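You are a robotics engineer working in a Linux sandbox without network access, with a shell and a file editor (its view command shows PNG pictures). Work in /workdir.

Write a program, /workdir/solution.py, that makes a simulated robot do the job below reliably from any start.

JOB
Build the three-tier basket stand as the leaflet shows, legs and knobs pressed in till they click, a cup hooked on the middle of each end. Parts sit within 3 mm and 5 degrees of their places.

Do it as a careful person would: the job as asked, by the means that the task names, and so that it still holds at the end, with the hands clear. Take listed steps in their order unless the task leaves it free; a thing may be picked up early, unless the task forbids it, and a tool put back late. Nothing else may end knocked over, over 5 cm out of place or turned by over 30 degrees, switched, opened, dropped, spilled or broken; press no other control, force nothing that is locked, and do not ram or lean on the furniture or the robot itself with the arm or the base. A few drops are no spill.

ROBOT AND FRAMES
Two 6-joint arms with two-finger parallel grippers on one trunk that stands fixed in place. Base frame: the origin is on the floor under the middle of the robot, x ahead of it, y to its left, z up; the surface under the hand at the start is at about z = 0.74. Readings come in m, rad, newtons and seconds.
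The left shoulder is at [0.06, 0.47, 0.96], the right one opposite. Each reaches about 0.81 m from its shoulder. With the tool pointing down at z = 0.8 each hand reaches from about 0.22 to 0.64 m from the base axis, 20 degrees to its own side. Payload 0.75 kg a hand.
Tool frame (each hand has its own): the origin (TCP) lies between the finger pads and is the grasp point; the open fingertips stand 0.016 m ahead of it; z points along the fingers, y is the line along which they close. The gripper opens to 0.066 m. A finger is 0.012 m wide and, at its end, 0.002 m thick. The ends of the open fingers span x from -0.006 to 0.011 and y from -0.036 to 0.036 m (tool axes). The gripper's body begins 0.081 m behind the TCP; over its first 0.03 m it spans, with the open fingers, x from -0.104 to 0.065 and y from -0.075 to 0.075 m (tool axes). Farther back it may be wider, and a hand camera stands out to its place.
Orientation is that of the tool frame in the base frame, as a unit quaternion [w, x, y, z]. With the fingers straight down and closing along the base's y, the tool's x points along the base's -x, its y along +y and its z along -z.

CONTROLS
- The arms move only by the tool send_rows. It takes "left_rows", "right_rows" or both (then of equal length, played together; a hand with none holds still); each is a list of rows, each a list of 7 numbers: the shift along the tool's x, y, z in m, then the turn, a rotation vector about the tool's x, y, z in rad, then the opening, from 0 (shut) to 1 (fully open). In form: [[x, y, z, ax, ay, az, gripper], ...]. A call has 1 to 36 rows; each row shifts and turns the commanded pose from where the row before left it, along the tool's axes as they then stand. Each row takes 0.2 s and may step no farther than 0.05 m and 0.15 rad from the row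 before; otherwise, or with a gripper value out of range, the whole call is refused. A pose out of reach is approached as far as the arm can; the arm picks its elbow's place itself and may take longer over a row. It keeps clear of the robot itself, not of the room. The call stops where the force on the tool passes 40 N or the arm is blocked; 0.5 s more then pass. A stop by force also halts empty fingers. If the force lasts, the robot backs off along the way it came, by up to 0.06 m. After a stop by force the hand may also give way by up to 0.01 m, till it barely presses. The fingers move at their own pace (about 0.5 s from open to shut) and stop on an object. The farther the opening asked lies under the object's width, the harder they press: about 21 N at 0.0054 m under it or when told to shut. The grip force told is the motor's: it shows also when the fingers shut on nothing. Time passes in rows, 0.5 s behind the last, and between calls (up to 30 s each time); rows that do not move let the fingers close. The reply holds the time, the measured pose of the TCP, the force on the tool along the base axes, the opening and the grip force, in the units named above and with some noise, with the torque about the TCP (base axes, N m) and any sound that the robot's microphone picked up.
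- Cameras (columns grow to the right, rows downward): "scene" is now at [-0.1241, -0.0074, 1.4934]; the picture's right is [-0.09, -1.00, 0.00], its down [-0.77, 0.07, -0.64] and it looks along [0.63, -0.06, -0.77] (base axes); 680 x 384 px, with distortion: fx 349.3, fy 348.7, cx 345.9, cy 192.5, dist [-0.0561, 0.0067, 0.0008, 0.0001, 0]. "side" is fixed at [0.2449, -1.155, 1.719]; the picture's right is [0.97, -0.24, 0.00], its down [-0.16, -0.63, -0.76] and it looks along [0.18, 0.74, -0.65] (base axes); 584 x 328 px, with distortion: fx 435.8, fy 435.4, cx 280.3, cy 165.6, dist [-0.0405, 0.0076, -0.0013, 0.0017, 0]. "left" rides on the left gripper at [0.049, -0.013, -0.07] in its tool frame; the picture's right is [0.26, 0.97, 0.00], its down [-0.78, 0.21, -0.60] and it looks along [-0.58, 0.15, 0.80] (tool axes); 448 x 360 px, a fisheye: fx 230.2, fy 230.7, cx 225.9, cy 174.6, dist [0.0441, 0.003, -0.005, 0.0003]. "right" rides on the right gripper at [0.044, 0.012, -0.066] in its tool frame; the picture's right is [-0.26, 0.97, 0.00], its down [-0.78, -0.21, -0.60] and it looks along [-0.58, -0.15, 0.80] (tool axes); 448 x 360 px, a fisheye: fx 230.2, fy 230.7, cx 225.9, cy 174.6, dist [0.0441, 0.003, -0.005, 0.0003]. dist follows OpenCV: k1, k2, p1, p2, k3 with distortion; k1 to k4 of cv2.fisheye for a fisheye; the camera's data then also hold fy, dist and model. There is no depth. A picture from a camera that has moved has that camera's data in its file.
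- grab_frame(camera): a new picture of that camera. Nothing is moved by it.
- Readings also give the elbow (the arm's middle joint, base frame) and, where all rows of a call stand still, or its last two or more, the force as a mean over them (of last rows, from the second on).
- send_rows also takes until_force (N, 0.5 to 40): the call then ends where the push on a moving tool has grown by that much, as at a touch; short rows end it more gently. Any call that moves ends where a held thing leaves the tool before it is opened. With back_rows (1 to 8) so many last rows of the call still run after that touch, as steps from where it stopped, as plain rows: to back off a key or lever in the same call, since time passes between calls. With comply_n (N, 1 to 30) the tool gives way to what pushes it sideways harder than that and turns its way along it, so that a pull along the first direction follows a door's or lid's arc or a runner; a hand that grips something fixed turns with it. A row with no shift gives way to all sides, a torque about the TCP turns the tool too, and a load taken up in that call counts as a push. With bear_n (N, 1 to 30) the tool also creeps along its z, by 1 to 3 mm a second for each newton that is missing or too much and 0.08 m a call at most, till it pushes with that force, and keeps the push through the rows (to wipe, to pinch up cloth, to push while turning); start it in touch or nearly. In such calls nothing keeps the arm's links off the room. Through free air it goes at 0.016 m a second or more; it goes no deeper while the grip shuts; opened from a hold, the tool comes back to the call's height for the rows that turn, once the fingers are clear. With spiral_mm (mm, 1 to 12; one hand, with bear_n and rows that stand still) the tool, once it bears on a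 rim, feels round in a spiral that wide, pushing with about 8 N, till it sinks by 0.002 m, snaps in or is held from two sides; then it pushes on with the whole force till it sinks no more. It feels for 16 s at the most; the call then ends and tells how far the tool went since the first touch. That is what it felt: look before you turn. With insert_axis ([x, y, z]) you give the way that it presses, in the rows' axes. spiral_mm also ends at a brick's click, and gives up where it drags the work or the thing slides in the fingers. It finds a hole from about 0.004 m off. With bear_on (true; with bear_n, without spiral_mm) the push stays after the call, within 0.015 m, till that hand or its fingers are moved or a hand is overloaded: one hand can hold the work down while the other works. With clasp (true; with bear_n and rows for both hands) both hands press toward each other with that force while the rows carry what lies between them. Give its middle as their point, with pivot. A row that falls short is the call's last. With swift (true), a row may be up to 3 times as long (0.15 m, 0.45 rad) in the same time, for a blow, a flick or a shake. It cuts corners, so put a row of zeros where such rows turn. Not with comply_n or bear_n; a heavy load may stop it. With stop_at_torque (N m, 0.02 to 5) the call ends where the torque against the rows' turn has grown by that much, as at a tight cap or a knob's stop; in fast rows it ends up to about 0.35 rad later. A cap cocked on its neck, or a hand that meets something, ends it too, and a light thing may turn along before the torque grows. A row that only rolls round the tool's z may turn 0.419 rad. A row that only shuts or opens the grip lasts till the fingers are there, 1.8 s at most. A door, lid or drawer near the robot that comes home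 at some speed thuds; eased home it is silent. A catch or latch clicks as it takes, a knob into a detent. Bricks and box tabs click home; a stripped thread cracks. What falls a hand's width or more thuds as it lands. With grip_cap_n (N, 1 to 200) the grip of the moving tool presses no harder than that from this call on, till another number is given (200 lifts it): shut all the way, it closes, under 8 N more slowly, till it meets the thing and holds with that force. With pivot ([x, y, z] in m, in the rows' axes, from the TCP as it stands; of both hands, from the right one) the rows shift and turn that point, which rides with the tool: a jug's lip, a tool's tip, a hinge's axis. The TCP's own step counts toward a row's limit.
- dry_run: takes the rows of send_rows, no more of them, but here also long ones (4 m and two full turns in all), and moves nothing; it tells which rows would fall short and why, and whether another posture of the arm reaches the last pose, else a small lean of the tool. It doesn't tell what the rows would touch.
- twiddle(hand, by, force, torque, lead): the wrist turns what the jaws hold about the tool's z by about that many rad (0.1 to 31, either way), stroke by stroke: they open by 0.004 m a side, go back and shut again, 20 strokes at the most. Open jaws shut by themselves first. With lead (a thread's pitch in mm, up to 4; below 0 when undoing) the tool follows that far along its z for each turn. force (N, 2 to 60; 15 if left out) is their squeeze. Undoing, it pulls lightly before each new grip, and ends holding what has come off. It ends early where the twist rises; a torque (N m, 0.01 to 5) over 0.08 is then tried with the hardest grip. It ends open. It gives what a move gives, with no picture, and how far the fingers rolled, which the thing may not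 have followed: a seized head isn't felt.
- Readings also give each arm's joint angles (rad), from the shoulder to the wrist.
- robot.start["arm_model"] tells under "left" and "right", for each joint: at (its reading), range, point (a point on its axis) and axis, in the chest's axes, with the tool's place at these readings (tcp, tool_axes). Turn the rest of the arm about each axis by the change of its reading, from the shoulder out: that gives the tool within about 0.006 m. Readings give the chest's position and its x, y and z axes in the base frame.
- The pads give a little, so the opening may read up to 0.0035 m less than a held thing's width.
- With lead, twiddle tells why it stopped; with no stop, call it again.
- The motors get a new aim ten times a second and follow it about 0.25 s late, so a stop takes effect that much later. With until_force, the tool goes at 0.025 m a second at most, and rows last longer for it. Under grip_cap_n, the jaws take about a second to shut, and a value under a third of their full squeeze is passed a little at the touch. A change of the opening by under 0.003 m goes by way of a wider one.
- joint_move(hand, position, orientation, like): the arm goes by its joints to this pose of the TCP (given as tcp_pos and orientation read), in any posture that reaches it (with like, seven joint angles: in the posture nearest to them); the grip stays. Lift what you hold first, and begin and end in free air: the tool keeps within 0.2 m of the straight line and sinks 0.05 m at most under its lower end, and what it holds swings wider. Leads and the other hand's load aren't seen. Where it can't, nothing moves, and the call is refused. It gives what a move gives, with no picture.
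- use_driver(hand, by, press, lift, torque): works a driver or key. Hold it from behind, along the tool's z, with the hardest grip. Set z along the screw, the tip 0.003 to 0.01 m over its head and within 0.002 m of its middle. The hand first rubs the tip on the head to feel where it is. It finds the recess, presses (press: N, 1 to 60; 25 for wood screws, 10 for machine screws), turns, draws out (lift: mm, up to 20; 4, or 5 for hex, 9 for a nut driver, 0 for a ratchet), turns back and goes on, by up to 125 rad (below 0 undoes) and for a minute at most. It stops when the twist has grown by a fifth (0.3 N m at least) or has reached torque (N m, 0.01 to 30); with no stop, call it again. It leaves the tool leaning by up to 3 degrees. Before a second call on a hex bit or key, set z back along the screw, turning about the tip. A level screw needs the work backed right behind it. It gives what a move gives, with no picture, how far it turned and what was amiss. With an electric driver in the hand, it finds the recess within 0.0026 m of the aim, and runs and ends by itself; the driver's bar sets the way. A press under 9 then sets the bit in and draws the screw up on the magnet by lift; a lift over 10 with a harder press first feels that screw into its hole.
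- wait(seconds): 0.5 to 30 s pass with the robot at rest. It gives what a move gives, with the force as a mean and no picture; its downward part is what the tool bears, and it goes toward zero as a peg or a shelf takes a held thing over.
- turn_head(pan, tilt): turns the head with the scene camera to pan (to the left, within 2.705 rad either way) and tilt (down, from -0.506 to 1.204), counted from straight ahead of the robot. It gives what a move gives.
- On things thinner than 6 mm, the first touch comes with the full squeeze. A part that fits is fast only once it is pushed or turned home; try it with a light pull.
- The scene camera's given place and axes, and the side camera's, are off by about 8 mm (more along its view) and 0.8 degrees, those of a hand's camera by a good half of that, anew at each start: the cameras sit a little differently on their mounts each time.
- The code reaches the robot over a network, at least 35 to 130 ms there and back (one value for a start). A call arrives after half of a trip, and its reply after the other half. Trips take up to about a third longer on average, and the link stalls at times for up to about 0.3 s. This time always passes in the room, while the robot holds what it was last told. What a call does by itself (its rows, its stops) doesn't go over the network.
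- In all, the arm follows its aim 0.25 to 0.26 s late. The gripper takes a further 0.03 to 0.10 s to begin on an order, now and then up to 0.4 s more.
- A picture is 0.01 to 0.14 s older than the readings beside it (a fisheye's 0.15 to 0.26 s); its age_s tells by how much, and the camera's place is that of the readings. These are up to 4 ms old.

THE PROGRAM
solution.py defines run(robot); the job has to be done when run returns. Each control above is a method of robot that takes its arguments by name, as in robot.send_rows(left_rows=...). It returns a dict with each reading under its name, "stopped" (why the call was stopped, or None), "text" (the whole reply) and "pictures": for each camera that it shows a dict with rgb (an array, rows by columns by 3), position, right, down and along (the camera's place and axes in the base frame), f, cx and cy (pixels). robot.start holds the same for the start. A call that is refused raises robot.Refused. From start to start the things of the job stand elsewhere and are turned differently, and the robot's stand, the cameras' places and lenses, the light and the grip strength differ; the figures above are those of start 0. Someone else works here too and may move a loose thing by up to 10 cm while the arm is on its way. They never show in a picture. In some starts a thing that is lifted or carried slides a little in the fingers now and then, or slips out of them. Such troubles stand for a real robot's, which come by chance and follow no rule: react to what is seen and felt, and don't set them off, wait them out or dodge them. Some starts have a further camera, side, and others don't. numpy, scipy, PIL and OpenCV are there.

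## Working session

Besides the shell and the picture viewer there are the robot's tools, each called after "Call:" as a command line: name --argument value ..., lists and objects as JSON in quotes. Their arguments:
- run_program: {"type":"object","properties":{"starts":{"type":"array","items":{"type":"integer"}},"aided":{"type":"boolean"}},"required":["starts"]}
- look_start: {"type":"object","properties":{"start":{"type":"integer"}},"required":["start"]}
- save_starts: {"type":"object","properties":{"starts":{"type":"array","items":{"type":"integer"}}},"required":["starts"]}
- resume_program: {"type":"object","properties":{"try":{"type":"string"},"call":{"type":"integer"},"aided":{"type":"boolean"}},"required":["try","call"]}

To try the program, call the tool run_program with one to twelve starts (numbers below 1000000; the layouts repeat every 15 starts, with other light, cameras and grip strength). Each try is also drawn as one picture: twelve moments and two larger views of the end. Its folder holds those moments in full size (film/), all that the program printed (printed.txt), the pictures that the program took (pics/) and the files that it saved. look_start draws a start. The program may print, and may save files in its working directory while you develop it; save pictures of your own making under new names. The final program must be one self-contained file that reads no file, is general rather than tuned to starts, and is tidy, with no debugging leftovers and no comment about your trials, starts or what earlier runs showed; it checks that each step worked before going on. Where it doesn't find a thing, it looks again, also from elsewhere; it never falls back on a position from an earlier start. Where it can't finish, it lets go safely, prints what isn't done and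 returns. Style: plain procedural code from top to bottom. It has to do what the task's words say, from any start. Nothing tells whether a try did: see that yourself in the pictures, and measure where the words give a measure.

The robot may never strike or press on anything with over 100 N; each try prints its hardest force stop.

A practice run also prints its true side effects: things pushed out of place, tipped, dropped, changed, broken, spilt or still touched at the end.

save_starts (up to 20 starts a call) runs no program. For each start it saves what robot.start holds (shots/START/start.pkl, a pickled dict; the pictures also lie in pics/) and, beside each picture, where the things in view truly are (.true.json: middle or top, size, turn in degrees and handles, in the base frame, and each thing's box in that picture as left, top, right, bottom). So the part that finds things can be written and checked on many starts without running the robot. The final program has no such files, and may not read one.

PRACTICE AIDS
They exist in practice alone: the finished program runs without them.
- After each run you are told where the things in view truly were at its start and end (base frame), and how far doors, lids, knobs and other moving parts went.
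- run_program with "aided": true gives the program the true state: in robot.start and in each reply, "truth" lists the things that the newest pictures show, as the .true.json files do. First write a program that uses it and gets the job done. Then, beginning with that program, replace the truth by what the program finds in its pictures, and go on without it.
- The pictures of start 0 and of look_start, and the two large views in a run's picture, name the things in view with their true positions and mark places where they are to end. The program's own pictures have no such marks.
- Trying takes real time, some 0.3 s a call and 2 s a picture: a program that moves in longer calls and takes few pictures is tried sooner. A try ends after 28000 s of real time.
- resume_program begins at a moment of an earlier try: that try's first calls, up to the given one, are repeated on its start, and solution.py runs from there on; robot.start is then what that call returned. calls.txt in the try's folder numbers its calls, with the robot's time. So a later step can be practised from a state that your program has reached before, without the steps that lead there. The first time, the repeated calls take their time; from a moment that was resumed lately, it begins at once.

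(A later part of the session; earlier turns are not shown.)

```bash
cd /workdir; cat src/g_look.py
```

```text
# ---------------------------------------------------------------- looking

def view_pose(arm, point, azimuth, tilt, distance, roll=0.0):
    """The tool's pose at which its camera sees a point just clear of the fingers."""
    R = pointing(azimuth, tilt, roll)
    return frame(R, point - R @ (arm.mount[:3, 3] + distance * np.array([-0.24, 0, 0.97])))


def views(arm, point, distances=(0.19, 0.24, 0.3, 0.36), square_to=np.zeros(3), flattest=0.95):
    """Free poses from which to look at a point, best of all square to a direction; the easiest first."""
    room, found = surroundings(arm), []
    for turn, tilt, distance in itertools.product((0, -0.5, 0.5, -1, 1), np.arange(0.15, flattest + 0.01, 0.2), distances):
        M = view_pose(arm, point, heading(point - arm.shoulder) + turn, tilt, distance)
        slant = abs(unit(point - (M @ arm.mount)[:3, 3]) @ square_to)
        cost = strain(arm, M) + 6 * distance + 0.5 * tilt + 0.2 * abs(turn) + 3 * slant
        if cost < np.inf and clearance(M, arm.opening, room, load_of(arm)) > 0.025:
            found.append((cost, M))
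    return [M for _, M in sorted(found, key=lambda f: f[0])]


LEAFLET_LEAN = 0.47


def map_at(height):
    return np.dstack([MAP, height + np.zeros(MAP.shape[:2])])


def disc(width):
    size = int(width / MAP_STEP) | 1
    return cv2.getStructuringElement(cv2.MORPH_ELLIPSE, (size, size))


def spot_basket(picture, colour, height):
    """The rough pose of a basket on the table, from its colour; or None."""
    P = app(inv(eye(picture)), map_at(height + RIM / 2))
    share = paint(picture, colour) / (picture["rgb"].max(2) + np.float32(10))
    mask = (pixels(share, project(picture, P)) > 0.28) & in_picture(picture, P, 0)
    mask = cv2.morphologyEx(cv2.morphologyEx(mask.astype(np.uint8), cv2.MORPH_CLOSE, disc(0.014)), cv2.MORPH_OPEN, disc(0.03))
    count, labels, stats, _ = cv2.connectedComponentsWithStats(mask)
    for k in 1 + np.argsort(-stats[1:, cv2.CC_STAT_AREA]):
        centre, size, angle = cv2.minAreaRect(MAP[labels == k].astype(np.float32))
        if 0.17 < max(size) < 0.27 and 0.11 < min(size) < 0.21:
            return frame(rot_z(np.radians(angle + 90 * (size[1] > size[0]))), [*centre, height])
    return None


def overhead(pictures, height, things):
    """Each picture laid on the map at a height, and where it sees the map."""
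    P = map_at(height).reshape(-1, 3)
    for picture in pictures:
        seen = np.linalg.norm(P - eye(picture)[:3, 3], axis=1) < 0.45
        seen[seen] = in_sight(picture, P[seen], things)
        rgb = pixels(picture["rgb"], project(picture, app(inv(eye(picture)), P)))
        yield rgb.reshape(MAP.shape[:2] + (3,)).astype(np.float32), seen.reshape(MAP.shape[:2])


def warmth(rgb):
    return (rgb[..., 0] - rgb[..., 2]) / (rgb.max(2) + 10)


def filled(points):
    """The part of the map within the convex hull of some points."""
    planes = ConvexHull(points).equations
    return (MAP @ planes[:, :2].T + planes[:, 2]).max(2) < 0


def opened(mask, width):
    return cv2.morphologyEx(mask.astype(np.uint8), cv2.MORPH_OPEN, disc(width))


def chart_table(pictures):
    """Finds the table, the mat on it, and the leaflet that leans behind the mat."""
    pink = baskets["pink"].pose
    bench.top = pink[2, 3]
    layers = [np.ma.array(warmth(rgb), mask=~seen) for rgb, seen in overhead(pictures, bench.top - 0.004, baskets.values())]
    tone = np.ma.median(np.ma.stack(layers), 0)
    bench.table = filled(MAP[opened((tone > 0.34).filled(False), 0.04) > 0])
    plain = (abs(tone) < 0.22).filled(False) & bench.table
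    covered = np.any([filled(app(b.pose, box_corners(*BOUNDS["basket"]) * 1.08)[:, :2]) for b in baskets.values()], 0)
    labels = cv2.connectedComponents(opened(plain | covered, 0.05))[1]
    mat = (labels == labels[map_cell(pink[:3, 3])]) & plain
    bench.mat = filled(cv2.boxPoints(cv2.minAreaRect(MAP[mat].astype(np.float32))))
    sheet = MAP[opened(plain & ~bench.mat, 0.018) > 0]
    sheet = sheet[(sheet[:, 0] > pink[0, 3] + 0.1) & (abs(sheet[:, 1] - pink[1, 3]) < 0.35)]
    if len(sheet) > 300:
        lines = [(a, d) for a in np.arange(-0.5, 0.5, 0.02) for d in np.percentile(sheet @ rot_z(a)[:2, 0], 1) + np.arange(-3, 8) * 0.003]

        def merit(line):
            depth = sheet @ rot_z(line[0])[:2, 0] - line[1]
            return (abs(depth - 0.005) < 0.005).sum() - (abs(depth + 0.005) < 0.005).sum()

        angle, distance = max(lines, key=merit)
        depth, along = (sheet @ rot_z(angle)[:2, :2] - [distance, 0]).T
        left, right = np.percentile(along[abs(depth - 0.012) < 0.012], [0.5, 99.5])
        P = lattice([0.012, left, 0], [0.17, right, 0.265], 0.012)
        under = P[:, 0] - 0.012 - P[:, 2] * np.tan(LEAFLET_LEAN)
        P = P[(under > -0.006) & ((under < 0.008) | (np.minimum(P[:, 1] - left, right - P[:, 1]) < 0.001))]
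        scenery.append(balls(app(frame(rot_z(angle)) @ frame(p=[distance, 0, bench.top - MAT_THICKNESS]), P), 0.012))


def whiteness(rgb):
    usual = cv2.medianBlur(np.maximum(rgb.min(2), 0.68 * rgb.max(2)).astype(np.uint8), 21)
    return (rgb.min(2) / (usual + 8.0) - 1.05) / 0.35


def blueness(rgb):
    return ((rgb[..., 2] - rgb[..., :2].max(2)) / (rgb.max(2) + 10) - 0.12) / 0.1


def brownness(rgb):
    return cv2.morphologyEx(warmth(rgb), cv2.MORPH_TOPHAT, disc(0.04)) / 0.3


def likely_spots(pictures, look, height, size, things):
    """Places at which most pictures show that look so high above the floor, the likeliest first."""
    total, count = np.zeros(MAP.shape[:2]), 0.7
    for rgb, seen in overhead(pictures, np.maximum(floor_under(MAP), bench.top) + height, things):
        total, count = total + np.clip(look(rgb), 0, 1) * seen, count + seen
    share = (total / count).astype(np.float32) ** 2
    votes = cv2.GaussianBlur(share, (0, 0), size / 4 / MAP_STEP) - cv2.GaussianBlur(share, (0, 0), size / MAP_STEP)
    peaks = (votes == cv2.dilate(votes, disc(size + 0.01))) & (votes > 0.015) & bench.table
    return MAP[peaks][np.argsort(-votes[peaks])]


def nearest_views(pictures, point, things, count=6):
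    def distance(picture):
        return np.linalg.norm(eye(picture)[:3, 3] - point)

    around = point + box_corners([-0.008] * 3, [0.008] * 3)
    return [p for p in sorted(pictures, key=distance) if distance(p) < 0.48 and in_sight(p, around, things).sum() > 4][:count]


def middle(kind, pose):
    return app(pose, np.mean(BOUNDS[kind], 0))


def resting(kind, R, xy, height):
    """The pose of a part that is turned by R and rests on a level surface, its middle over xy."""
    lowest = (SHAPES[kind].samples[:, 0] @ R[2]).min()
    return frame(R, [*(xy - (R @ np.mean(BOUNDS[kind], 0))[:2]), height - lowest])


HALF_TURNS = {"cup": frame(rot_z(np.pi)), "leg": frame(rot_y(np.pi), LEG_LENGTH * EZ), "knob": frame(rot_y(np.pi), 0.04 * EZ)}


def best_shift(pictures, kind, pose, things, steps):
    """The agreement and the pose of a part at the best of some steps from a pose."""
    poses = [pose] + [moved(pose, step) for step in steps]
    merits = agreement(pictures, kind, poses, things)
    return merits.max(), poses[merits.argmax()]


def level_steps(reach, step):
    return lattice([-reach, -reach, 0], [reach, reach, 0], step)


def seek(pictures, kind, pose, things):
    """The agreement and the pose of a part that stands upright about there."""
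    pose = best_shift(pictures, kind, pose, things, level_steps(0.007, 0.0015))[1]
    pose = refine(pictures, kind, pose, things, [0.003] * 3 + [1e-5] * 3)
    return agreement(pictures, kind, [pose], things)[0], pose


def seek_turned(pictures, kind, poses, things):
    """The agreement and the pose of a part, from the rough poses that it may have."""
    reaches = (9, 6, 4) if kind == "cup" else (4, 3)
    tried = [refine(pictures[:3], kind, pose, things, [0.012, 0.012, 0.005, 0.1, 0.1, 0.3], reaches=reaches) for pose in poses]
    best = sorted(tried, key=lambda pose: -agreement(pictures[:3], kind, [pose], things)[0])[:2]
    best += [pose @ HALF_TURNS[kind] for pose in best]
    best = [refine(pictures, kind, pose, things, [0.006] * 3 + [0.1] * 3, reaches=(5, 3, 3, 2)) for pose in best]
    return max(((agreement(pictures, kind, [pose], things)[0], pose) for pose in best), key=lambda found: found[0])


def find_basket(colour, height):
    """Looks round with the head for a basket that stands at that height."""
    for arm in arms.values():
        park(arm)
    for pan in (0, 0.45, -0.45):
        note(robot.turn_head(pan=pan, tilt=0.88))
        note(robot.wait(seconds=0.5))
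        pose = spot_basket(grab("scene"), colour, height)
        if pose is not None:
            return pose
    raise GiveUp("the %s basket isn't to be seen" % colour)


def tour(arm, centre):
    """Poses from which a hand's camera sees its half of the table."""
    poses = []
    for x, y, tilt in ((-0.14, 0.44, -0.2), (0.08, 0.44, 0.25), (0.08, 0.22, 0.3), (-0.14, 0.22, -0.1), (-0.15, 0.02, 0.1)):
        point = centre + [x, -arm.side * y, 0]
        choices = [view_pose(arm, point, heading(point - arm.shoulder), tilt + more, 0.3) for more in (0, 0.15, 0.3, 0.45)]
        poses += [M for M in choices if strain(arm, M) < 0.6][:1]
    return poses


def varied_views(arm, point, count, chance):
    """Poses that see a point from all kinds of sides."""
    poses = []
    for _ in range(3000):
        M = view_pose(arm, point, heading(point - arm.shoulder) + chance.uniform(-0.9, 0.9), chance.uniform(-0.2, 0.8),
                      chance.uniform(0.19, 0.3), chance.uniform(-1, 1) * (1.3 if len(poses) % 2 else 0.3))
        lowest = min(M[2, 3] - 0.015, app(M, HAND_CORNERS)[:, 2].min())
        if strain(arm, M) < 1.2 and lowest > TABLE_HEIGHT + 0.14 and app(M, HAND_CORNERS)[:, 0].max() < baskets["pink"].pose[0, 3] + 0.12:
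            poses.append(M)
        if len(poses) == count:
            break
    return poses


def trusted(sighting):
    """Whether enough of a basket was matched to rule out a slip along its grid."""
    if sighting is None or sighting.count[0] < 30:
        return False
    return sighting.count[1] > 0 or sighting.count[2] >= 4 or (baskets[sighting.colour].fitted and sighting.surprise < 0.005)


def measure_arms():
    """Both hands look over the table; their pictures give the arms' errors and the baskets' places."""
    pictures, chance = [], np.random.default_rng(0)
    centre = baskets["pink"].pose[:3, 3]
    for arm in arms.values():
        own = min((baskets["yellow"], baskets["green"]), key=lambda b: np.linalg.norm(b.pose[:3, 3] - arm.shoulder))
        taken = []
        for M in varied_views(arm, own.pose[:3, 3], 2, chance) + tour(arm, centre) + varied_views(arm, centre, 7, chance):
            if reach(arm, M):
                taken.append(snap(arm))
        park(arm)
        if not taken or not find_mount(arm, taken):
            raise GiveUp("the %s camera doesn't show its fingers" % arm.name)
        pictures += taken
    for _ in range(2):
        sightings = [see_basket(p, b.colour, b.pose) for p in pictures for b in baskets.values()
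                     if np.linalg.norm(eye(p)[:3, 3] - b.pose[:3, 3]) < 0.42]
        sightings = [s for s in sightings if trusted(s)]
        if any(sum(s.picture["hand"] == name for s in sightings) < 4 for name in arms):
            raise GiveUp("the hands' cameras don't see the baskets")
        calibrate(sightings)
    return pictures


# ---------------------------------------------------------------- finding the parts

FALLEN = {"leg": [rot_y(1.605), rot_y(1.15), rot_y(2.0)], "knob": [rot_y(np.pi / 2), rot_y(np.pi)],
          "cup": [rot_y(-np.pi / 2), rot(EX * np.pi / 2), rot(-EX * np.pi / 2), rot_y(1.31), rot_y(3.21)]}
SURE = 0.42


def floors_near(xy, reach):
    return np.unique(floor_under(xy + level_steps(reach, reach)[:, :2]))


def open_seats():
    top = max((b for b in baskets.values() if b.fitted), key=lambda b: b.pose[2, 3])
    return [seat(top, c) for c in empty_corners(top)]


def possible(kind, pose):
    """Whether a part at that pose would rest on something, and not lie in another."""
    if any(apart(pose, place) < 0.006 for place in open_seats()):
        return all(apart(pose, p.pose) > 0.01 for p in known())
    above = app(pose, SHAPES[kind].samples[:, 0])[:, 2].min() - floors_near(middle(kind, pose)[:2], 0.02)
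    own, room = placed(BALLS[kind], pose), obstacles(*[p for p in parts if p.kind == "holder"])
    depth = own[:, None, 3] + room[:, 3] - np.linalg.norm(own[:, None, :3] - room[:, :3], axis=2)
    sunk, overlap = (0.012, 0.003) if kind == "cup" else (0.006, 0.007)
    return np.any((above > -sunk) & (above < 0.012)) and depth.max() < overlap


def standing_at(pictures, kind, xy):
    """Agreements and poses of a part that may stand about there."""
    things, height = known(), floor_under(xy)
    pictures = nearest_views(pictures, middle(kind, resting(kind, np.eye(3), xy, height)), things)
    if kind == "cup":
        return [seek_turned(pictures, kind, [resting(kind, rot_z(a), xy, height) for a in np.arange(10) * np.pi / 5], things)]
    return [seek(pictures, kind, resting(kind, np.eye(3), xy, h), things) for h in floors_near(xy, 0.02)]


def paleness(pictures, kind, pose):
    """How much whiter a part's place looks than what lies round it."""
    inner = app(pose, BALLS[kind][:, :3])
    outer = (inner[:, None] + 0.025 * np.array([EX, -EX, EY, -EY])).reshape(-1, 3)

    def white(picture, P, share):
        return np.percentile(pixels(picture["rgb"], project(picture, app(inv(eye(picture)), P))).min(1), share) + 5.0

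    return np.median([white(p, inner, 30) / white(p, outer, 65) for p in pictures])


def fallen_at(pictures, kind, xy):
    """Agreements and poses of a part that may have fallen over about there."""
    things, height = known(), floor_under(xy)
    pictures = nearest_views(pictures, np.r_[xy, height + 0.015], things)
    if len(pictures) < 2:
        return []
    count, along = {"leg": (48, 0.032), "knob": (12, 0.008), "cup": (8, 0)}[kind]
    poses = [resting(kind, rot_z(a) @ R, xy, height) for R in FALLEN[kind] for a in np.arange(count) * 2 * np.pi / count]
    if kind != "cup":
        steps = lattice([-along, -0.008, 0], [along, 0.008, 0], 0.002)
        found = [best_shift(pictures[:3], kind, pose, things, steps @ rot_z(heading(pose[:3, 2])).T) for pose in poses]
        poses = [pose for _, pose in sorted(found, key=lambda f: -f[0]) if paleness(pictures[:3], kind, pose) > 1.1][:4]
    return [seek_turned(pictures, kind, poses, things)] if poses else []


LOOKS = {"leg": (whiteness, 0.083, 0.012, 24), "cup": (blueness, 0.02, 0.045, 4), "knob": (whiteness, 0.024, 0.018, 14)}


def find_parts(pictures, fallen):
    """Seeks the parts whose places aren't known, if so told also as fallen over. True if none is missing."""
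    for kind, (look, height, size, count) in LOOKS.items():
        missing = [p for p in parts if p.kind == kind and p.pose is None]
        if missing:
            screens = [p for p in known() if p.kind in ("basket", "cup")]
            found = [f for xy in likely_spots(pictures, look, height, size, screens)[:count] for f in standing_at(pictures, kind, xy)]
            if fallen:
                others = [p for p in known() if p.kind != "holder"]
                spots = likely_spots(pictures, look, min(height, 0.012), max(size, 0.018), others)
                found += [f for xy in spots[:count // 3 + 1] for f in fallen_at(pictures, kind, xy)]
                found += [seek(nearest_views(pictures, middle(kind, place), others), kind, place, others) for place in open_seats() if kind != "cup"]
            log("found", kind, found)
            for score, pose in sorted(found, key=lambda f: 0.05 * (lean(f[1]) > 0.5) - f[0]):
                if missing and score > SURE and possible(kind, pose):
                    missing.pop().pose = pose
    return all(p.pose is not None for p in parts)


def find_holders(pictures):
    for xy in likely_spots(pictures, brownness, 0.01, 0.024, baskets.values())[:20]:
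        legs = [p.pose for p in known() if p.kind == "leg" and np.linalg.norm(p.pose[:2, 3] - xy) < 0.012]
        score, pose = (1, legs[0]) if legs else max(standing_at(pictures, "holder", xy), key=lambda f: f[0])
        if score > SURE and all(apart(p.pose, pose) > 0.02 for p in parts if p.kind == "holder"):
            new_part("holder", frame(p=[*pose[:2, 3], bench.top]))


def look_at(arm, point, count, **choice):
    """Pictures of a point from up to so many different places."""
    poses = []
    for M in views(arm, point, **choice):
        if len(poses) < count and all(apart(M, earlier) > 0.07 for earlier in poses) and reach(arm, M):
            poses.append(M)
            yield snap(arm)


def inspect(part):
    """Takes a closer look at a part that was found again, to tell whether and how it lies there. Gives the pictures."""
    centre = middle(part.kind, part.pose)
    arm = min(arms.values(), key=lambda a: np.linalg.norm(a.shoulder - centre))
    park(other(arm))
    pictures = list(look_at(arm, centre, 4, distances=(0.15, 0.18, 0.22)))
    if len(nearest_views(pictures, centre, known(part))) > 1:
        pose, part.pose = part.pose, None
        found = standing_at(pictures, part.kind, centre[:2]) + fallen_at(pictures, part.kind, centre[:2])
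        found.append(seek_turned(nearest_views(pictures, centre, known()), part.kind, [pose], known()))
        log("found", part.kind, found)
        found = [(score - 0.03 * (lean(M) > 0.5), M) for score, M in found if score > SURE and possible(part.kind, M)]
        part.pose = max(found, key=lambda f: f[0], default=(0, None))[1]
    return pictures


def search(near, pictures=()):
    """Looks for the missing parts, first about a place and then all over the table."""
    pictures, centre = list(pictures), baskets["pink"].pose[:2, 3]
    arm = min(arms.values(), key=lambda a: np.linalg.norm(a.shoulder[:2] - near))
    rounds = [[(arm, near, 4)]]
    rounds += [[(a, centre + [x, -a.side * y], 1) for x in (-0.17, 0.0, 0.15) for y in (0.5, 0.33, 0.16)]
               + [(a, centre, 2), (a, centre - [0.15, 0], 2)] for a in (arm, other(arm))]
    for looks in rounds:
        for arm, xy, count in looks:
            park(other(arm))
            if arm.held is None:
                set_grip(arm, FULL_OPENING)
            pictures += look_at(arm, np.r_[xy, floor_under(xy)], count, distances=(0.24, 0.3, 0.36))
        missing = [p for p in parts if p.pose is None]
        find_parts(pictures, True)
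        for part in missing:
            if part.pose is not None:
                pictures += inspect(part)
        if all(p.pose is not None for p in missing):
            return
    raise GiveUp("a %s isn't to be found" % next(p.name for p in parts if p.pose is None))


def survey():
    for colour in ("pink", "yellow", "green"):
        baskets[colour] = new_part("basket", find_basket(colour, bench.top), colour)
    pictures = measure_arms()
    baskets["pink"].fitted = True
    chart_table(pictures)
    for kind in ["leg"] * 8 + ["knob"] * 4 + ["cup"] * 2:
        new_part(kind, None)
    complete = find_parts(pictures, False)
    find_holders(pictures)
    if not complete:
        search(baskets["pink"].pose[:2, 3] - [0.15, 0], pictures)


def levelled(sighting):
    """The pose of a sighted basket; the level one that fits best, unless it plainly leans."""
    seen = eye(sighting.picture) @ sighting.pose
    if lean(seen) > 0.03:
        return seen
    noise = 2 * sighting.cov + np.diag([0.0003] * 3 + [0.003] * 3) ** 2
    scale = np.linalg.cholesky(np.linalg.inv(noise)).T
    x = fit(lambda x: scale @ gap(inv(seen) @ level(seen) @ shift(x)), np.zeros(6), [0.01] * 3 + [1e-6] * 2 + [0.1], rounds=2, soft=100)[0]
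    return level(seen) @ shift(x)


def sight(arm, basket, guess, point=None):
    """A sighting of a basket by a hand's camera, or None."""
    for picture in look_at(arm, middle("basket", guess) if point is None else point, 3):
        sighting = see_basket(picture, basket.colour, guess)
        if trusted(sighting):
            return sighting
    return None


def shift_to(basket, pose):
    """Notes where a basket stands; the whole stand goes along with a basket of it."""
    if pose[:3, 0] @ basket.pose[:3, 0] < 0:
        pose = pose @ frame(rot_z(np.pi))
    change = (level(pose) if basket.fitted else pose) @ inv(basket.pose)
    for part in [p for p in parts if p.fitted] if basket.fitted else [basket]:
        part.pose = change @ part.pose


def locate_basket(arm, basket, point=None):
    """Measures where a basket stands, if need be after a look with the head."""
    for aim in (point, None):
        sighting = sight(arm, basket, basket.pose, aim)
        if sighting is not None:
            return shift_to(basket, levelled(sighting))
        shift_to(basket, find_basket(basket.colour, basket.pose[2, 3]))
    raise Setback("the %s can't be made out" % basket.name)
```

```bash
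cd /workdir; cat src/h_job.py
```

```text
# ---------------------------------------------------------------- taking and setting down

def relocate(picture, part):
    """Draws a loose part's pose to a close picture. False if that doesn't show it there."""
    if part.kind == "basket":
        sighting = see_basket(picture, part.colour, part.pose)
        log("close", part, sighting)
        return sighting is not None and sighting.count[0] > 12 and apart(levelled(sighting), part.pose) < 0.006
    things = known(part)
    pose = best_shift([picture], part.kind, part.pose, things, level_steps(0.012, 0.001))[1]
    turn = [0.005, 0.005, 0.05] if part.kind == "cup" or lean(pose) > 0.3 else [1e-5] * 3
    pose = refine([picture], part.kind, pose, things, [0.003, 0.003, 0.0004] + turn, reaches=(4, 3, 2))
    score = agreement([picture], part.kind, [pose], things)[0]
    log("relocate", part, [picture], pose, score)
    if score > 0.35:
        part.pose = pose
    return score > 0.35


def lose(part, place):
    """Notes that a part's place isn't known any more, and where to seek it first."""
    part.pose, part.last, part.fitted = None, place, False


def holding(arm):
    if arm.held is None:
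        return False
    return (0.009 if arm.grasp.rough else max(arm.grasp.width - 0.004, 0.0008)) < arm.opening < arm.grasp.width + 0.003


def check_load(arm):
    """Measures from the hand's own picture whether a small part has slid or turned in the fingers."""
    if not holding(arm):
        raise Setback("the %s has slipped out" % arm.held.name)
    if arm.held.kind == "basket" or arm.grasp.rough:
        return
    picture, kind, tool = snap(arm), arm.held.kind, true_pose(arm)
    outward = unit(np.cross(EZ, tool[:3, 1]))
    axes = frame(np.c_[-outward, tool[:3, 1], np.cross(tool[:3, 1], outward)], app(tool, arm.grasp.at))
    steps, found = lattice([-0.001, -0.0015, -0.012], [0.001, 0.0015, 0.004], 0.0005) * [2, 1, 1], []
    oddness = np.linalg.norm(steps * [16, 8, 8], axis=1)
    steps, oddness = steps[oddness.argsort()] @ axes[:3, :3].T, np.sort(oddness)
    for turn in [0] if kind == "knob" else np.arange(-4, 5) * 0.08:
        turned = axes @ frame(rot_y(turn)) @ inv(axes) @ tool @ arm.gripped
        merits = agreement([picture], kind, [moved(turned, step) for step in steps], []) - oddness - 0.08 * (turn != 0)
        found.append((merits.max(), turn, moved(turned, steps[merits.argmax()])))
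    _, turn, pose = max(found, key=lambda f: f[0])
    pose = refine([picture], kind, pose, [], [0.0002, 0.001, 0.001, 0.002, 0.02 if turn else 0.002, 0.005], axes)
    score = agreement([picture], kind, [pose], [])[0]
    log("load", arm.held, [picture], pose, score, tool @ arm.gripped)
    if score > 0.3:
        arm.in_hand = inv(tool) @ pose


def let_go(arm, pose):
    """Opens the hand round a part that has come to that pose, and draws the hand back."""
    relax(arm)
    set_grip(arm, arm.grasp.opening)
    arm.held.pose, arm.held = pose, None
    slide(arm, backed(true_pose(arm), 0.05), 0.08)


def come_to(arm, goal, grasp):
    """Brings the open fingers along their own line to a true pose."""
    line_up(arm, backed(goal, 0.027), -goal[:3, 2], grasp.at, 0.0015)
    if not advance(arm, goal, 0.008, 0.005) and not advance(arm, goal, 0.011, 0.007):
        slide(arm, backed(goal, 0.05))
        raise Setback("something is in the way of the %s hand" % arm.name)
    for _ in range(2):
        if apart(true_pose(arm), goal) > 0.0015:
            slide(arm, goal)


def grip(part, hold, planned):
    """Looks closely at a part, comes to it and shuts the fingers. The hold was chosen for the planned pose."""
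    arm, grasp, stance = hold.arm, hold.grasp, inv(planned) @ hold.stance
    if apart(part.pose, planned) < 0.012:
        travel(arm, backed(part.pose @ stance @ grasp.pose, 0.05))
        if not relocate(snap(arm), part):
            lose(part, planned)
    if part.pose is None or apart(part.pose, planned) >= 0.012:
        raise Setback("the %s isn't where it was" % part.name)
    goal = part.pose @ stance @ grasp.pose
    come_to(arm, goal, grasp)
    arm.in_hand = arm.gripped = shift(gap(inv(true_pose(arm)) @ goal) * [1, 0, 1, 0, 1, 0]) @ inv(grasp.pose)
    set_grip(arm, 0)
    arm.held, arm.grasp, arm.taken_from = part, grasp, part.pose
    heard.clear()
    log("grip", arm, goal)
    if not holding(arm):
        let_go(arm, part.pose)
        raise Setback("the fingers missed the %s" % part.name)


def take(part, hold):
    """Picks a part up, unless the hand has it already."""
    arm, planned = hold.arm, part.pose
    if arm.held is part:
        return
    park(other(arm))
    set_grip(arm, hold.grasp.opening)
    if part.kind == "basket":
        locate_basket(arm, part)
    grip(part, hold, planned)
    slide(arm, moved(true_pose(arm), 0.028 * EZ))
    check_load(arm)


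def pose_to_set(arm, goal):
    """The tool's pose at which the held part is at the goal or a pose that looks alike."""
    for hold in serving([present_hold(arm)], arm.held, goal, obstacles()):
        return hold.stance @ hold.grasp.pose
    raise Setback("the %s hand can't bring the %s there" % (arm.name, arm.held.name))


def set_down(arm, pose):
    travel(arm, moved(pose_to_set(arm, pose), 0.028 * EZ))
    check_load(arm)
    goal = pose_to_set(arm, pose)
    if arm.held.kind == "leg" and lean(pose) < 0.1:
        line_up(arm, moved(goal, 0.017 * EZ), EZ, arm.in_hand[:3, 3])
        if not sink(arm, moved(goal, 0.002 * EZ), 2):
            slide(arm, moved(goal, 0.028 * EZ))
            raise Setback("the leg missed its holder")
    else:
        slide(arm, moved(goal, 0.009 * EZ))
        advance(arm, moved(goal, -0.003 * EZ), 0.003, 0.002)
    part = arm.held
    let_go(arm, moved(pose, (true_pose(arm) - goal)[:3, 3] * [1, 1, 0]))
    if lean(pose) > 0.5:
        lose(part, pose)


def free_spots(part, room):
    """Lists of poses in which a small part can rest well clear of all else: standing, and lying."""
    size = np.linalg.norm(np.ptp(BOUNDS[part.kind], axis=0)[:3 if part.kind == "leg" else 2]) / 2
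    flat = sum(cv2.erode(area.astype(np.uint8), disc(2 * size + 0.04)) for area in (bench.mat, bench.table & ~bench.mat)) > 0
    spots = [xy for xy in MAP[::7, ::7][flat[::7, ::7]] if (np.linalg.norm(room[:, :2] - xy, axis=1) - room[:, 3]).min() > size + 0.028]
    turns = [rot_z(k * np.pi / 4) for k in range(8)]
    standing = [resting(part.kind, R, xy, ground(xy)) for xy in spots for R in (turns if part.kind == "cup" else turns[:1])]
    if part.kind == "leg":
        standing = [moved(h.pose, 0.001 * EZ) for h in known() if h.kind == "holder"
                    and all(apart(h.pose, p.pose) > 0.02 for p in known(part) if p.kind != "holder")]
    return standing, [resting(part.kind, R @ FALLEN[part.kind][0], xy, ground(xy)) for xy in spots for R in turns]


def relay(part, takings, settings, later):
    """Moves a small part by one of the takings to a place from which one of the settings can take it on."""
    def rough(pose):
        reach = [min(np.linalg.norm(pose[:2, 3] - h.arm.shoulder[:2]) for h in (some[0], some[-1])) for some in (takings, settings)]
        return max(*reach, 0.5) + 0.2 * apart(pose, part.pose)

    room = obstacles(part)
    for spots in free_spots(part, np.vstack([room, later])) if takings and settings else ():
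        plans = []
        for pose in sorted(spots, key=rough)[:160]:
            first = serving(takings, part, pose, room)
            second = first and serving(settings, part, pose, later)
            if second:
                plans.append((first[0].cost + second[0].cost, first[0], pose))
            if len(plans) == 12:
                break
        if plans:
            _, hold, pose = min(plans, key=lambda plan: plan[0])
            log("relay", part, hold, pose)
            take(part, hold)
            return set_down(hold.arm, pose)
    raise GiveUp("no hand can bring the %s to its place" % part.name)


def hand_over(basket, takings, goal):
    """Passes a basket in the air from the hand that gets at it to the one that gets at its place."""
    def takers(giver, tool, pose):
        choices = serving([h for h in holds(basket) if h.arm is not giver], basket, pose, np.vstack([room, arm_balls(giver, tool)]))
        choices = serving([h for h in choices if apart(h.stance @ h.grasp.pose, tool) > 0.18], basket, goal, room)
        return [h for h in choices if clearance(h.stance @ h.grasp.pose, 0, room, (basket, inv(h.grasp.pose))) > 0.03]

    def plans():
        for x, z in itertools.product((0.31, 0.27, 0.36), (0.13, 0.25)):
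            pose = frame(rot_z(np.pi / 2), [x, 0, bench.top + z])
            for hold in serving(takings, basket, pose, room)[:40]:
                tool = best_stance(hold.arm, basket, hold.grasp, pose, room)[1] @ hold.grasp.pose
                if abs(tool[1, 3]) > 0.09 and takers(hold.arm, tool, pose):
                    yield hold, pose

    room = obstacles(basket)
    for hold, pose in plans():
        giver, taker = hold.arm, other(hold.arm)
        log("relay", basket, hold, pose)
        take(basket, hold)
        travel(giver, pose_to_set(giver, pose))
        set_grip(taker, FULL_OPENING)
        sighting = sight(taker, basket, true_pose(giver) @ giver.in_hand)
        if sighting is not None:
            basket.pose = levelled(sighting)
            for hold in takers(giver, true_pose(giver), basket.pose):
                set_grip(taker, hold.grasp.opening)
                grip(basket, hold, basket.pose)
                let_go(giver, basket.pose)
                return park(giver)
        raise Setback("the %s can't be passed on" % basket.name)
    raise GiveUp("no hand can bring the %s to its place" % basket.name)


def carrier():
    return next((arm for arm in arms.values() if arm.held is not None), None)


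def fetch(part, goal):
    """Gets a part into a hand that can set it at the goal, if need be by way of other places. Gives the arm."""
    for _ in range(5):
        recover()
        room, arm = obstacles(part), carrier()
        takings = serving(holds(part), part, part.pose, room) if arm is None else [present_hold(arm)]
        direct = serving(takings, part, goal, room)
        if arm is None:
            log("plan", part, direct[0] if direct else None)
        if direct and arm is not None:
            return arm
        if direct:
            take(part, direct[0])
        elif part.kind == "basket":
            hand_over(part, takings, goal)
        else:
            relay(part, takings, serving(holds(part), part, goal, room), room)
    raise Setback("the %s can't be taken the right way" % part.name)


def put_away(arm):
    """Sets what a hand holds on a free spot, or else where it was taken from."""
    part, here = arm.held, true_pose(arm)
    for spots in (() if part.kind == "basket" else free_spots(part, obstacles())) + ([arm.taken_from],):
        for pose in sorted(spots, key=lambda pose: apart(pose, here))[:200]:
            if any(hold.cost < 2 for hold in serving([present_hold(arm)], part, pose, obstacles())):
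                return set_down(arm, pose)


# ---------------------------------------------------------------- fitting a part

def press_in(arm, basket, corner):
    """Presses the held leg or knob into a basket's tube till it clicks."""
    part = arm.held
    if "snap" not in heard:
        locate_basket(arm, basket, app(basket.pose, TUBES[corner] * 0.5))
        travel(arm, moved(pose_to_set(arm, seat(basket, corner)), 0.028 * EZ))
        check_load(arm)
        goal = pose_to_set(arm, seat(basket, corner))
        line_up(arm, moved(goal, 0.015 * EZ), EZ, arm.in_hand[:3, 3])
        entered, q = sink(arm, moved(goal, 0.002 * EZ), 3), arm.q
        log("enter", arm, seat(basket, corner))
        for force in (4, 8, 12):
            if entered and "snap" not in heard:
                press(arm, q, force)
                log("press", arm, seat(basket, corner))
        if "snap" not in heard:
            relax(arm)
            if "snap" not in heard:
                slide(arm, moved(true_pose(arm), 0.014 * EZ))
            if "snap" not in heard:
                raise Setback("the %s %s" % (part.name, "didn't click" if entered else "missed its hole"))
            advance(arm, goal)
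    part.fitted = True
    let_go(arm, seat(basket, corner))
    log("done", arm, part)


def highest_tube(sighting, place):
    """How far the highest of a sighted basket's tubes is above its place."""
    return (app(eye(sighting.picture) @ sighting.pose, TUBES) - app(place, TUBES))[:, 2].max()


def stack(arm, lower):
    """Sets the held basket on the legs that stand in the lower one, while the other hand's camera watches."""
    basket, observer = arm.held, other(arm)
    park(observer)
    travel(arm, moved(pose_to_set(arm, moved(lower.pose, TIER * EZ)), 0.04 * EZ))
    set_grip(observer, FULL_OPENING)
    sighting = sight(observer, basket, true_pose(arm) @ arm.in_hand, lower.pose[:3, 3] + TIER * EZ)
    log("held", true_pose(arm) @ arm.in_hand, sighting)
    if sighting is not None:
        arm.in_hand = inv(true_pose(arm)) @ eye(sighting.picture) @ sighting.pose
        below = see_basket(sighting.picture, lower.colour, lower.pose)
        log("held", lower.pose, below)
        if trusted(below):
            shift_to(lower, levelled(below))
    goal = pose_to_set(arm, moved(lower.pose, TIER * EZ))
    place = goal @ arm.in_hand
    line_up(arm, moved(goal, 0.019 * EZ), EZ, arm.in_hand[:3, 3])
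    lowered = sink(arm, moved(goal, 0.001 * EZ), 2)
    sighting = sighting and see_basket(snap(observer), basket.colour, place)
    log("held", place, sighting)
    if highest_tube(sighting, place) > 0.008 if trusted(sighting) else not lowered:
        slide(arm, moved(goal, 0.04 * EZ))
        raise Setback("the %s missed a leg" % basket.name)
    park(observer)
    let_go(arm, place)
    sighting = sight(arm, basket, place)
    log("held", place, sighting)
    if sighting is None or highest_tube(sighting, place) > 0.006:
        raise Setback("the %s doesn't sit on its legs" % basket.name)
    basket.fitted = True
    shift_to(basket, levelled(sighting))
    log("done", arm, basket)


def hang(arm, basket, end):
    """Hooks the held cup over a basket's end: brings its side against the wall, and lowers it along that."""
    cup, place = arm.held, hanger(basket, end)
    outward, hook = -place[:3, 0], frame(p=[CUP_HALF[0], 0, CUP_HEIGHT])
    tipped = place @ hook @ frame(rot_y(0.025)) @ inv(hook)
    travel(arm, moved(pose_to_set(arm, tipped), 0.028 * EZ + 0.006 * outward))
    check_load(arm)
    goal = pose_to_set(arm, tipped)
    line_up(arm, moved(goal, 0.021 * EZ + 0.004 * outward), EZ, middle("cup", arm.in_hand))
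    for push in (0.002, 0.0045, 0.007):
        advance(arm, moved(goal, 0.02 * EZ - push * outward))
        log("enter", arm, place)
        for _ in range(2):
            if (true_pose(arm) - goal)[2, 3] > 0.0095:
                advance(arm, moved(goal, 0.006 * EZ - push * outward))
                log("enter", arm, place)
        if (true_pose(arm) - goal)[2, 3] < 0.0095:
            break
        slide(arm, moved(true_pose(arm), 0.007 * EZ))
    else:
        slide(arm, moved(goal, 0.028 * EZ))
        raise Setback("the cup's hook missed the rim")
    trim(arm, goal, place[:3, 1])
    advance(arm, moved(true_pose(arm), (goal - true_pose(arm))[2, 3] * EZ))
    log("enter", arm, place)
    cup.fitted = True
    let_go(arm, place)


def see_hung(cup, basket, end):
    """How far a cup hangs beside the middle of a basket's end, measured against the basket in the same pictures."""
    point, sightings = app(basket.pose, [end * 0.08, 0, RIM]), []
    for arm in sorted(arms.values(), key=lambda a: np.linalg.norm(true_pose(a)[:3, 3] - point)):
        park(other(arm))
        set_grip(arm, FULL_OPENING)
        for picture in look_at(arm, point, 4, square_to=0.5 * basket.pose[:3, 1], flattest=0.75):
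            sightings += filter(trusted, [see_basket(picture, basket.colour, basket.pose)])
            if len(sightings) == 2:
                break
        if sightings:
            break
    else:
        raise Setback("the %s can't be made out" % basket.name)
    shift_to(basket, levelled(max(sightings, key=lambda s: s.count[0])))
    pictures = [dict(s.picture, eye=basket.pose @ inv(s.pose)) for s in sightings]
    place, things = hanger(basket, end), known(cup)
    pose = best_shift(pictures, "cup", place, things, np.outer(np.arange(-20, 21) * 0.001, place[:3, 1]))[1]
    pose = refine(pictures, "cup", pose, things, [0.0005, 0.003, 0.001, 0.002, 0.005, 0.002], place @ frame(p=[HOOK_REACH, 0, CUP_HEIGHT]))
    score = agreement(pictures, "cup", [pose], things)[0]
    log("hung", pictures, basket, place, pose, score)
    if score < SURE:
        lose(cup, place)
        raise Setback("the cup doesn't hang on the basket")
    cup.pose = pose
    return (inv(place) @ pose)[1, 3]


def centre_cup(cup, basket, end):
    """Slides a hung cup along the rim by shutting the fingers on it. Lifted, it would take the basket along."""
    aim = 0.0
    for attempt in range(5):
        off = see_hung(cup, basket, end)
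        if abs(off) < 0.0014 + 0.0003 * attempt:
            return
        aim = np.clip(aim - 0.8 * off * (attempt > 0), off - 0.005, off + 0.005)
        place = hanger(basket, end) @ frame(p=aim * EY)
        choices = serving([h for h in holds(cup) if abs(h.grasp.pose[1, 1]) > 0.9], cup, place, obstacles(cup))
        if not choices:
            break
        arm, grasp = choices[0].arm, choices[0].grasp
        goal = place @ grasp.pose
        park(other(arm))
        set_grip(arm, grasp.opening)
        travel(arm, backed(goal, 0.05))
        come_to(arm, goal, grasp)
        trim(arm, goal, place[:3, 1])
        set_grip(arm, 0)
        set_grip(arm, grasp.opening)
        slide(arm, backed(true_pose(arm), 0.05), 0.08)
    print("The cup hangs about %.0f mm beside the middle." % (1000 * abs(off)))


# ---------------------------------------------------------------- the job

def recover():
    """Makes sure of what each hand holds after a setback, and seeks what is lost."""
    for arm in arms.values():
        if arm.held is not None and not holding(arm):
            lose(arm.held, true_pose(arm) @ arm.in_hand)
            arm.held = None
    for part in parts:
        if part.pose is None and carrier() is not None and carrier().held is part:
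            part.pose = true_pose(carrier()) @ carrier().in_hand
        elif part.pose is None and part.kind == "basket":
            part.pose = find_basket(part.colour, bench.top)
        elif part.pose is None:
            search(part.last[:2, 3])


def persist(step, *details):
    """Does a step, and begins it again after a setback; now and then with the part taken anew."""
    for attempt in range(1, 13):
        try:
            arm = carrier()
            if attempt % 4 == 0 and arm is not None and holding(arm) and "snap" not in heard:
                part = arm.held
                put_away(arm)
                if arm.held is None:
                    lose(part, part.pose)
            recover()
            return step(*details)
        except Setback as trouble:
            print("Again, since %s." % trouble)
    raise GiveUp("it went wrong too often")


def nearest_part(kind, places):
    """The part that a hand holds, or else the loose one for the first of the places, leaving suitable ones for the others."""
    if carrier() is not None:
        return carrier().held
    loose = [p for p in known() if p.kind == kind and not p.fitted]
    return loose[linear_sum_assignment([[apart(place, p.pose) ** 2 for p in loose] for place in places])[1][0]]


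def fill_corner(kind, basket):
    corners = sorted(empty_corners(basket), key=lambda c: -round(seat(basket, c)[0, 3], 1))
    if corners:
        places = [seat(basket, c) for c in corners]
        press_in(fetch(nearest_part(kind, places), places[0]), basket, corners[0])


def fill_corners(kind, colour):
    while empty_corners(baskets[colour]):
        persist(fill_corner, kind, baskets[colour])


def put_on(basket, lower):
    if carrier() is None:
        arm = min(arms.values(), key=lambda a: np.linalg.norm(a.shoulder - lower.pose[:3, 3]))
        park(other(arm))
        locate_basket(arm, lower)
    stack(fetch(basket, moved(lower.pose, TIER * EZ)), lower)


def add_basket(colour, lower):
    persist(put_on, baskets[colour], baskets[lower])


def hook_on(basket, end):
    cups = [p for p in parts if p.kind == "cup"]
    if not any(p.fitted and apart(p.pose, hanger(basket, end)) < 0.03 for p in cups):
        ends = [end] + [-end] * (sum(not p.fitted for p in cups) - 1)
        cup, arm = nearest_part("cup", [hanger(basket, e) for e in ends]), carrier()
        settings = serving(holds(cup), cup, hanger(basket, end), obstacles(cup))
        looker = other(arm) if arm is not None else settings[0].arm if settings else arms["right"]
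        park(other(looker))
        set_grip(looker, FULL_OPENING)
        locate_basket(looker, basket, app(basket.pose, [end * 0.04, 0, RIM]))
        hang(fetch(cup, hanger(basket, end)), basket, end)
    cup = min(cups, key=lambda p: apart(p.pose, hanger(basket, end)))
    centre_cup(cup, basket, end)
    log("done", None, cup)


def add_cup(end, colour):
    persist(hook_on, baskets[colour], end)


def clear_the_way():
    """Moves the knobs and cups that no hand would get at beside the finished stand."""
    tiers = [moved(baskets["pink"].pose, k * TIER * EZ) for k in range(3)]
    stand = [placed(BALLS["basket"], M) for M in tiers]
    stand += [placed(BALLS["leg"], M @ frame(p=tube - PEG_LENGTH * EZ)) for M in tiers[:2] for tube in TUBES]
    top = SimpleNamespace(pose=tiers[2])
    for part in [p for p in parts if p.kind in ("knob", "cup")]:
        later = np.vstack([obstacles(part, *[p for p in parts if p.kind in ("leg", "basket")])] + stand)
        if all(hold.cost > 2 for hold in serving(holds(part), part, part.pose, later)):
            places = [seat(top, c) for c in range(4)] if part.kind == "knob" else [hanger(top, e) for e in (-1, 1)]
            settings = serving(holds(part), part, min(places, key=lambda place: apart(place, part.pose)), later)
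            takings = serving(holds(part), part, part.pose, obstacles(part)) if carrier() is None else [present_hold(carrier())]
            relay(part, takings, settings, later)


STEPS = [("finding the parts", survey), ("making room", persist, clear_the_way),
         ("the lower legs", fill_corners, "leg", "pink"), ("the yellow basket", add_basket, "yellow", "pink"),
         ("the upper legs", fill_corners, "leg", "yellow"), ("the green basket", add_basket, "green", "yellow"),
         ("the knobs", fill_corners, "knob", "green"),
         ("the first cup", add_cup, -1, "green"), ("the second cup", add_cup, 1, "green")]


def withdraw():
    """Leaves the hands empty and clear of the work."""
    for arm in arms.values():
        for _ in range(3):
            try:
                if holding(arm) and "snap" not in heard:
                    put_away(arm)
                if arm.held is not None:
                    advance(arm, moved(true_pose(arm), (bench.top - true_pose(arm)[2, 3]) * EZ))
                    let_go(arm, true_pose(arm) @ arm.in_hand)
                park(arm)
                break
            except Setback as trouble:
                print("While clearing away, %s." % trouble)


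def run(robot):
    begin(robot)
    for done, (name, step, *details) in enumerate(STEPS):
        try:
            step(*details)
        except (GiveUp, Setback, robot.Refused) as trouble:
            print("Stopped, since %s. Not done: %s." % (trouble, ", ".join(s[0] for s in STEPS[done:])))
            break
        print("Done: %s." % name)
    withdraw()
```

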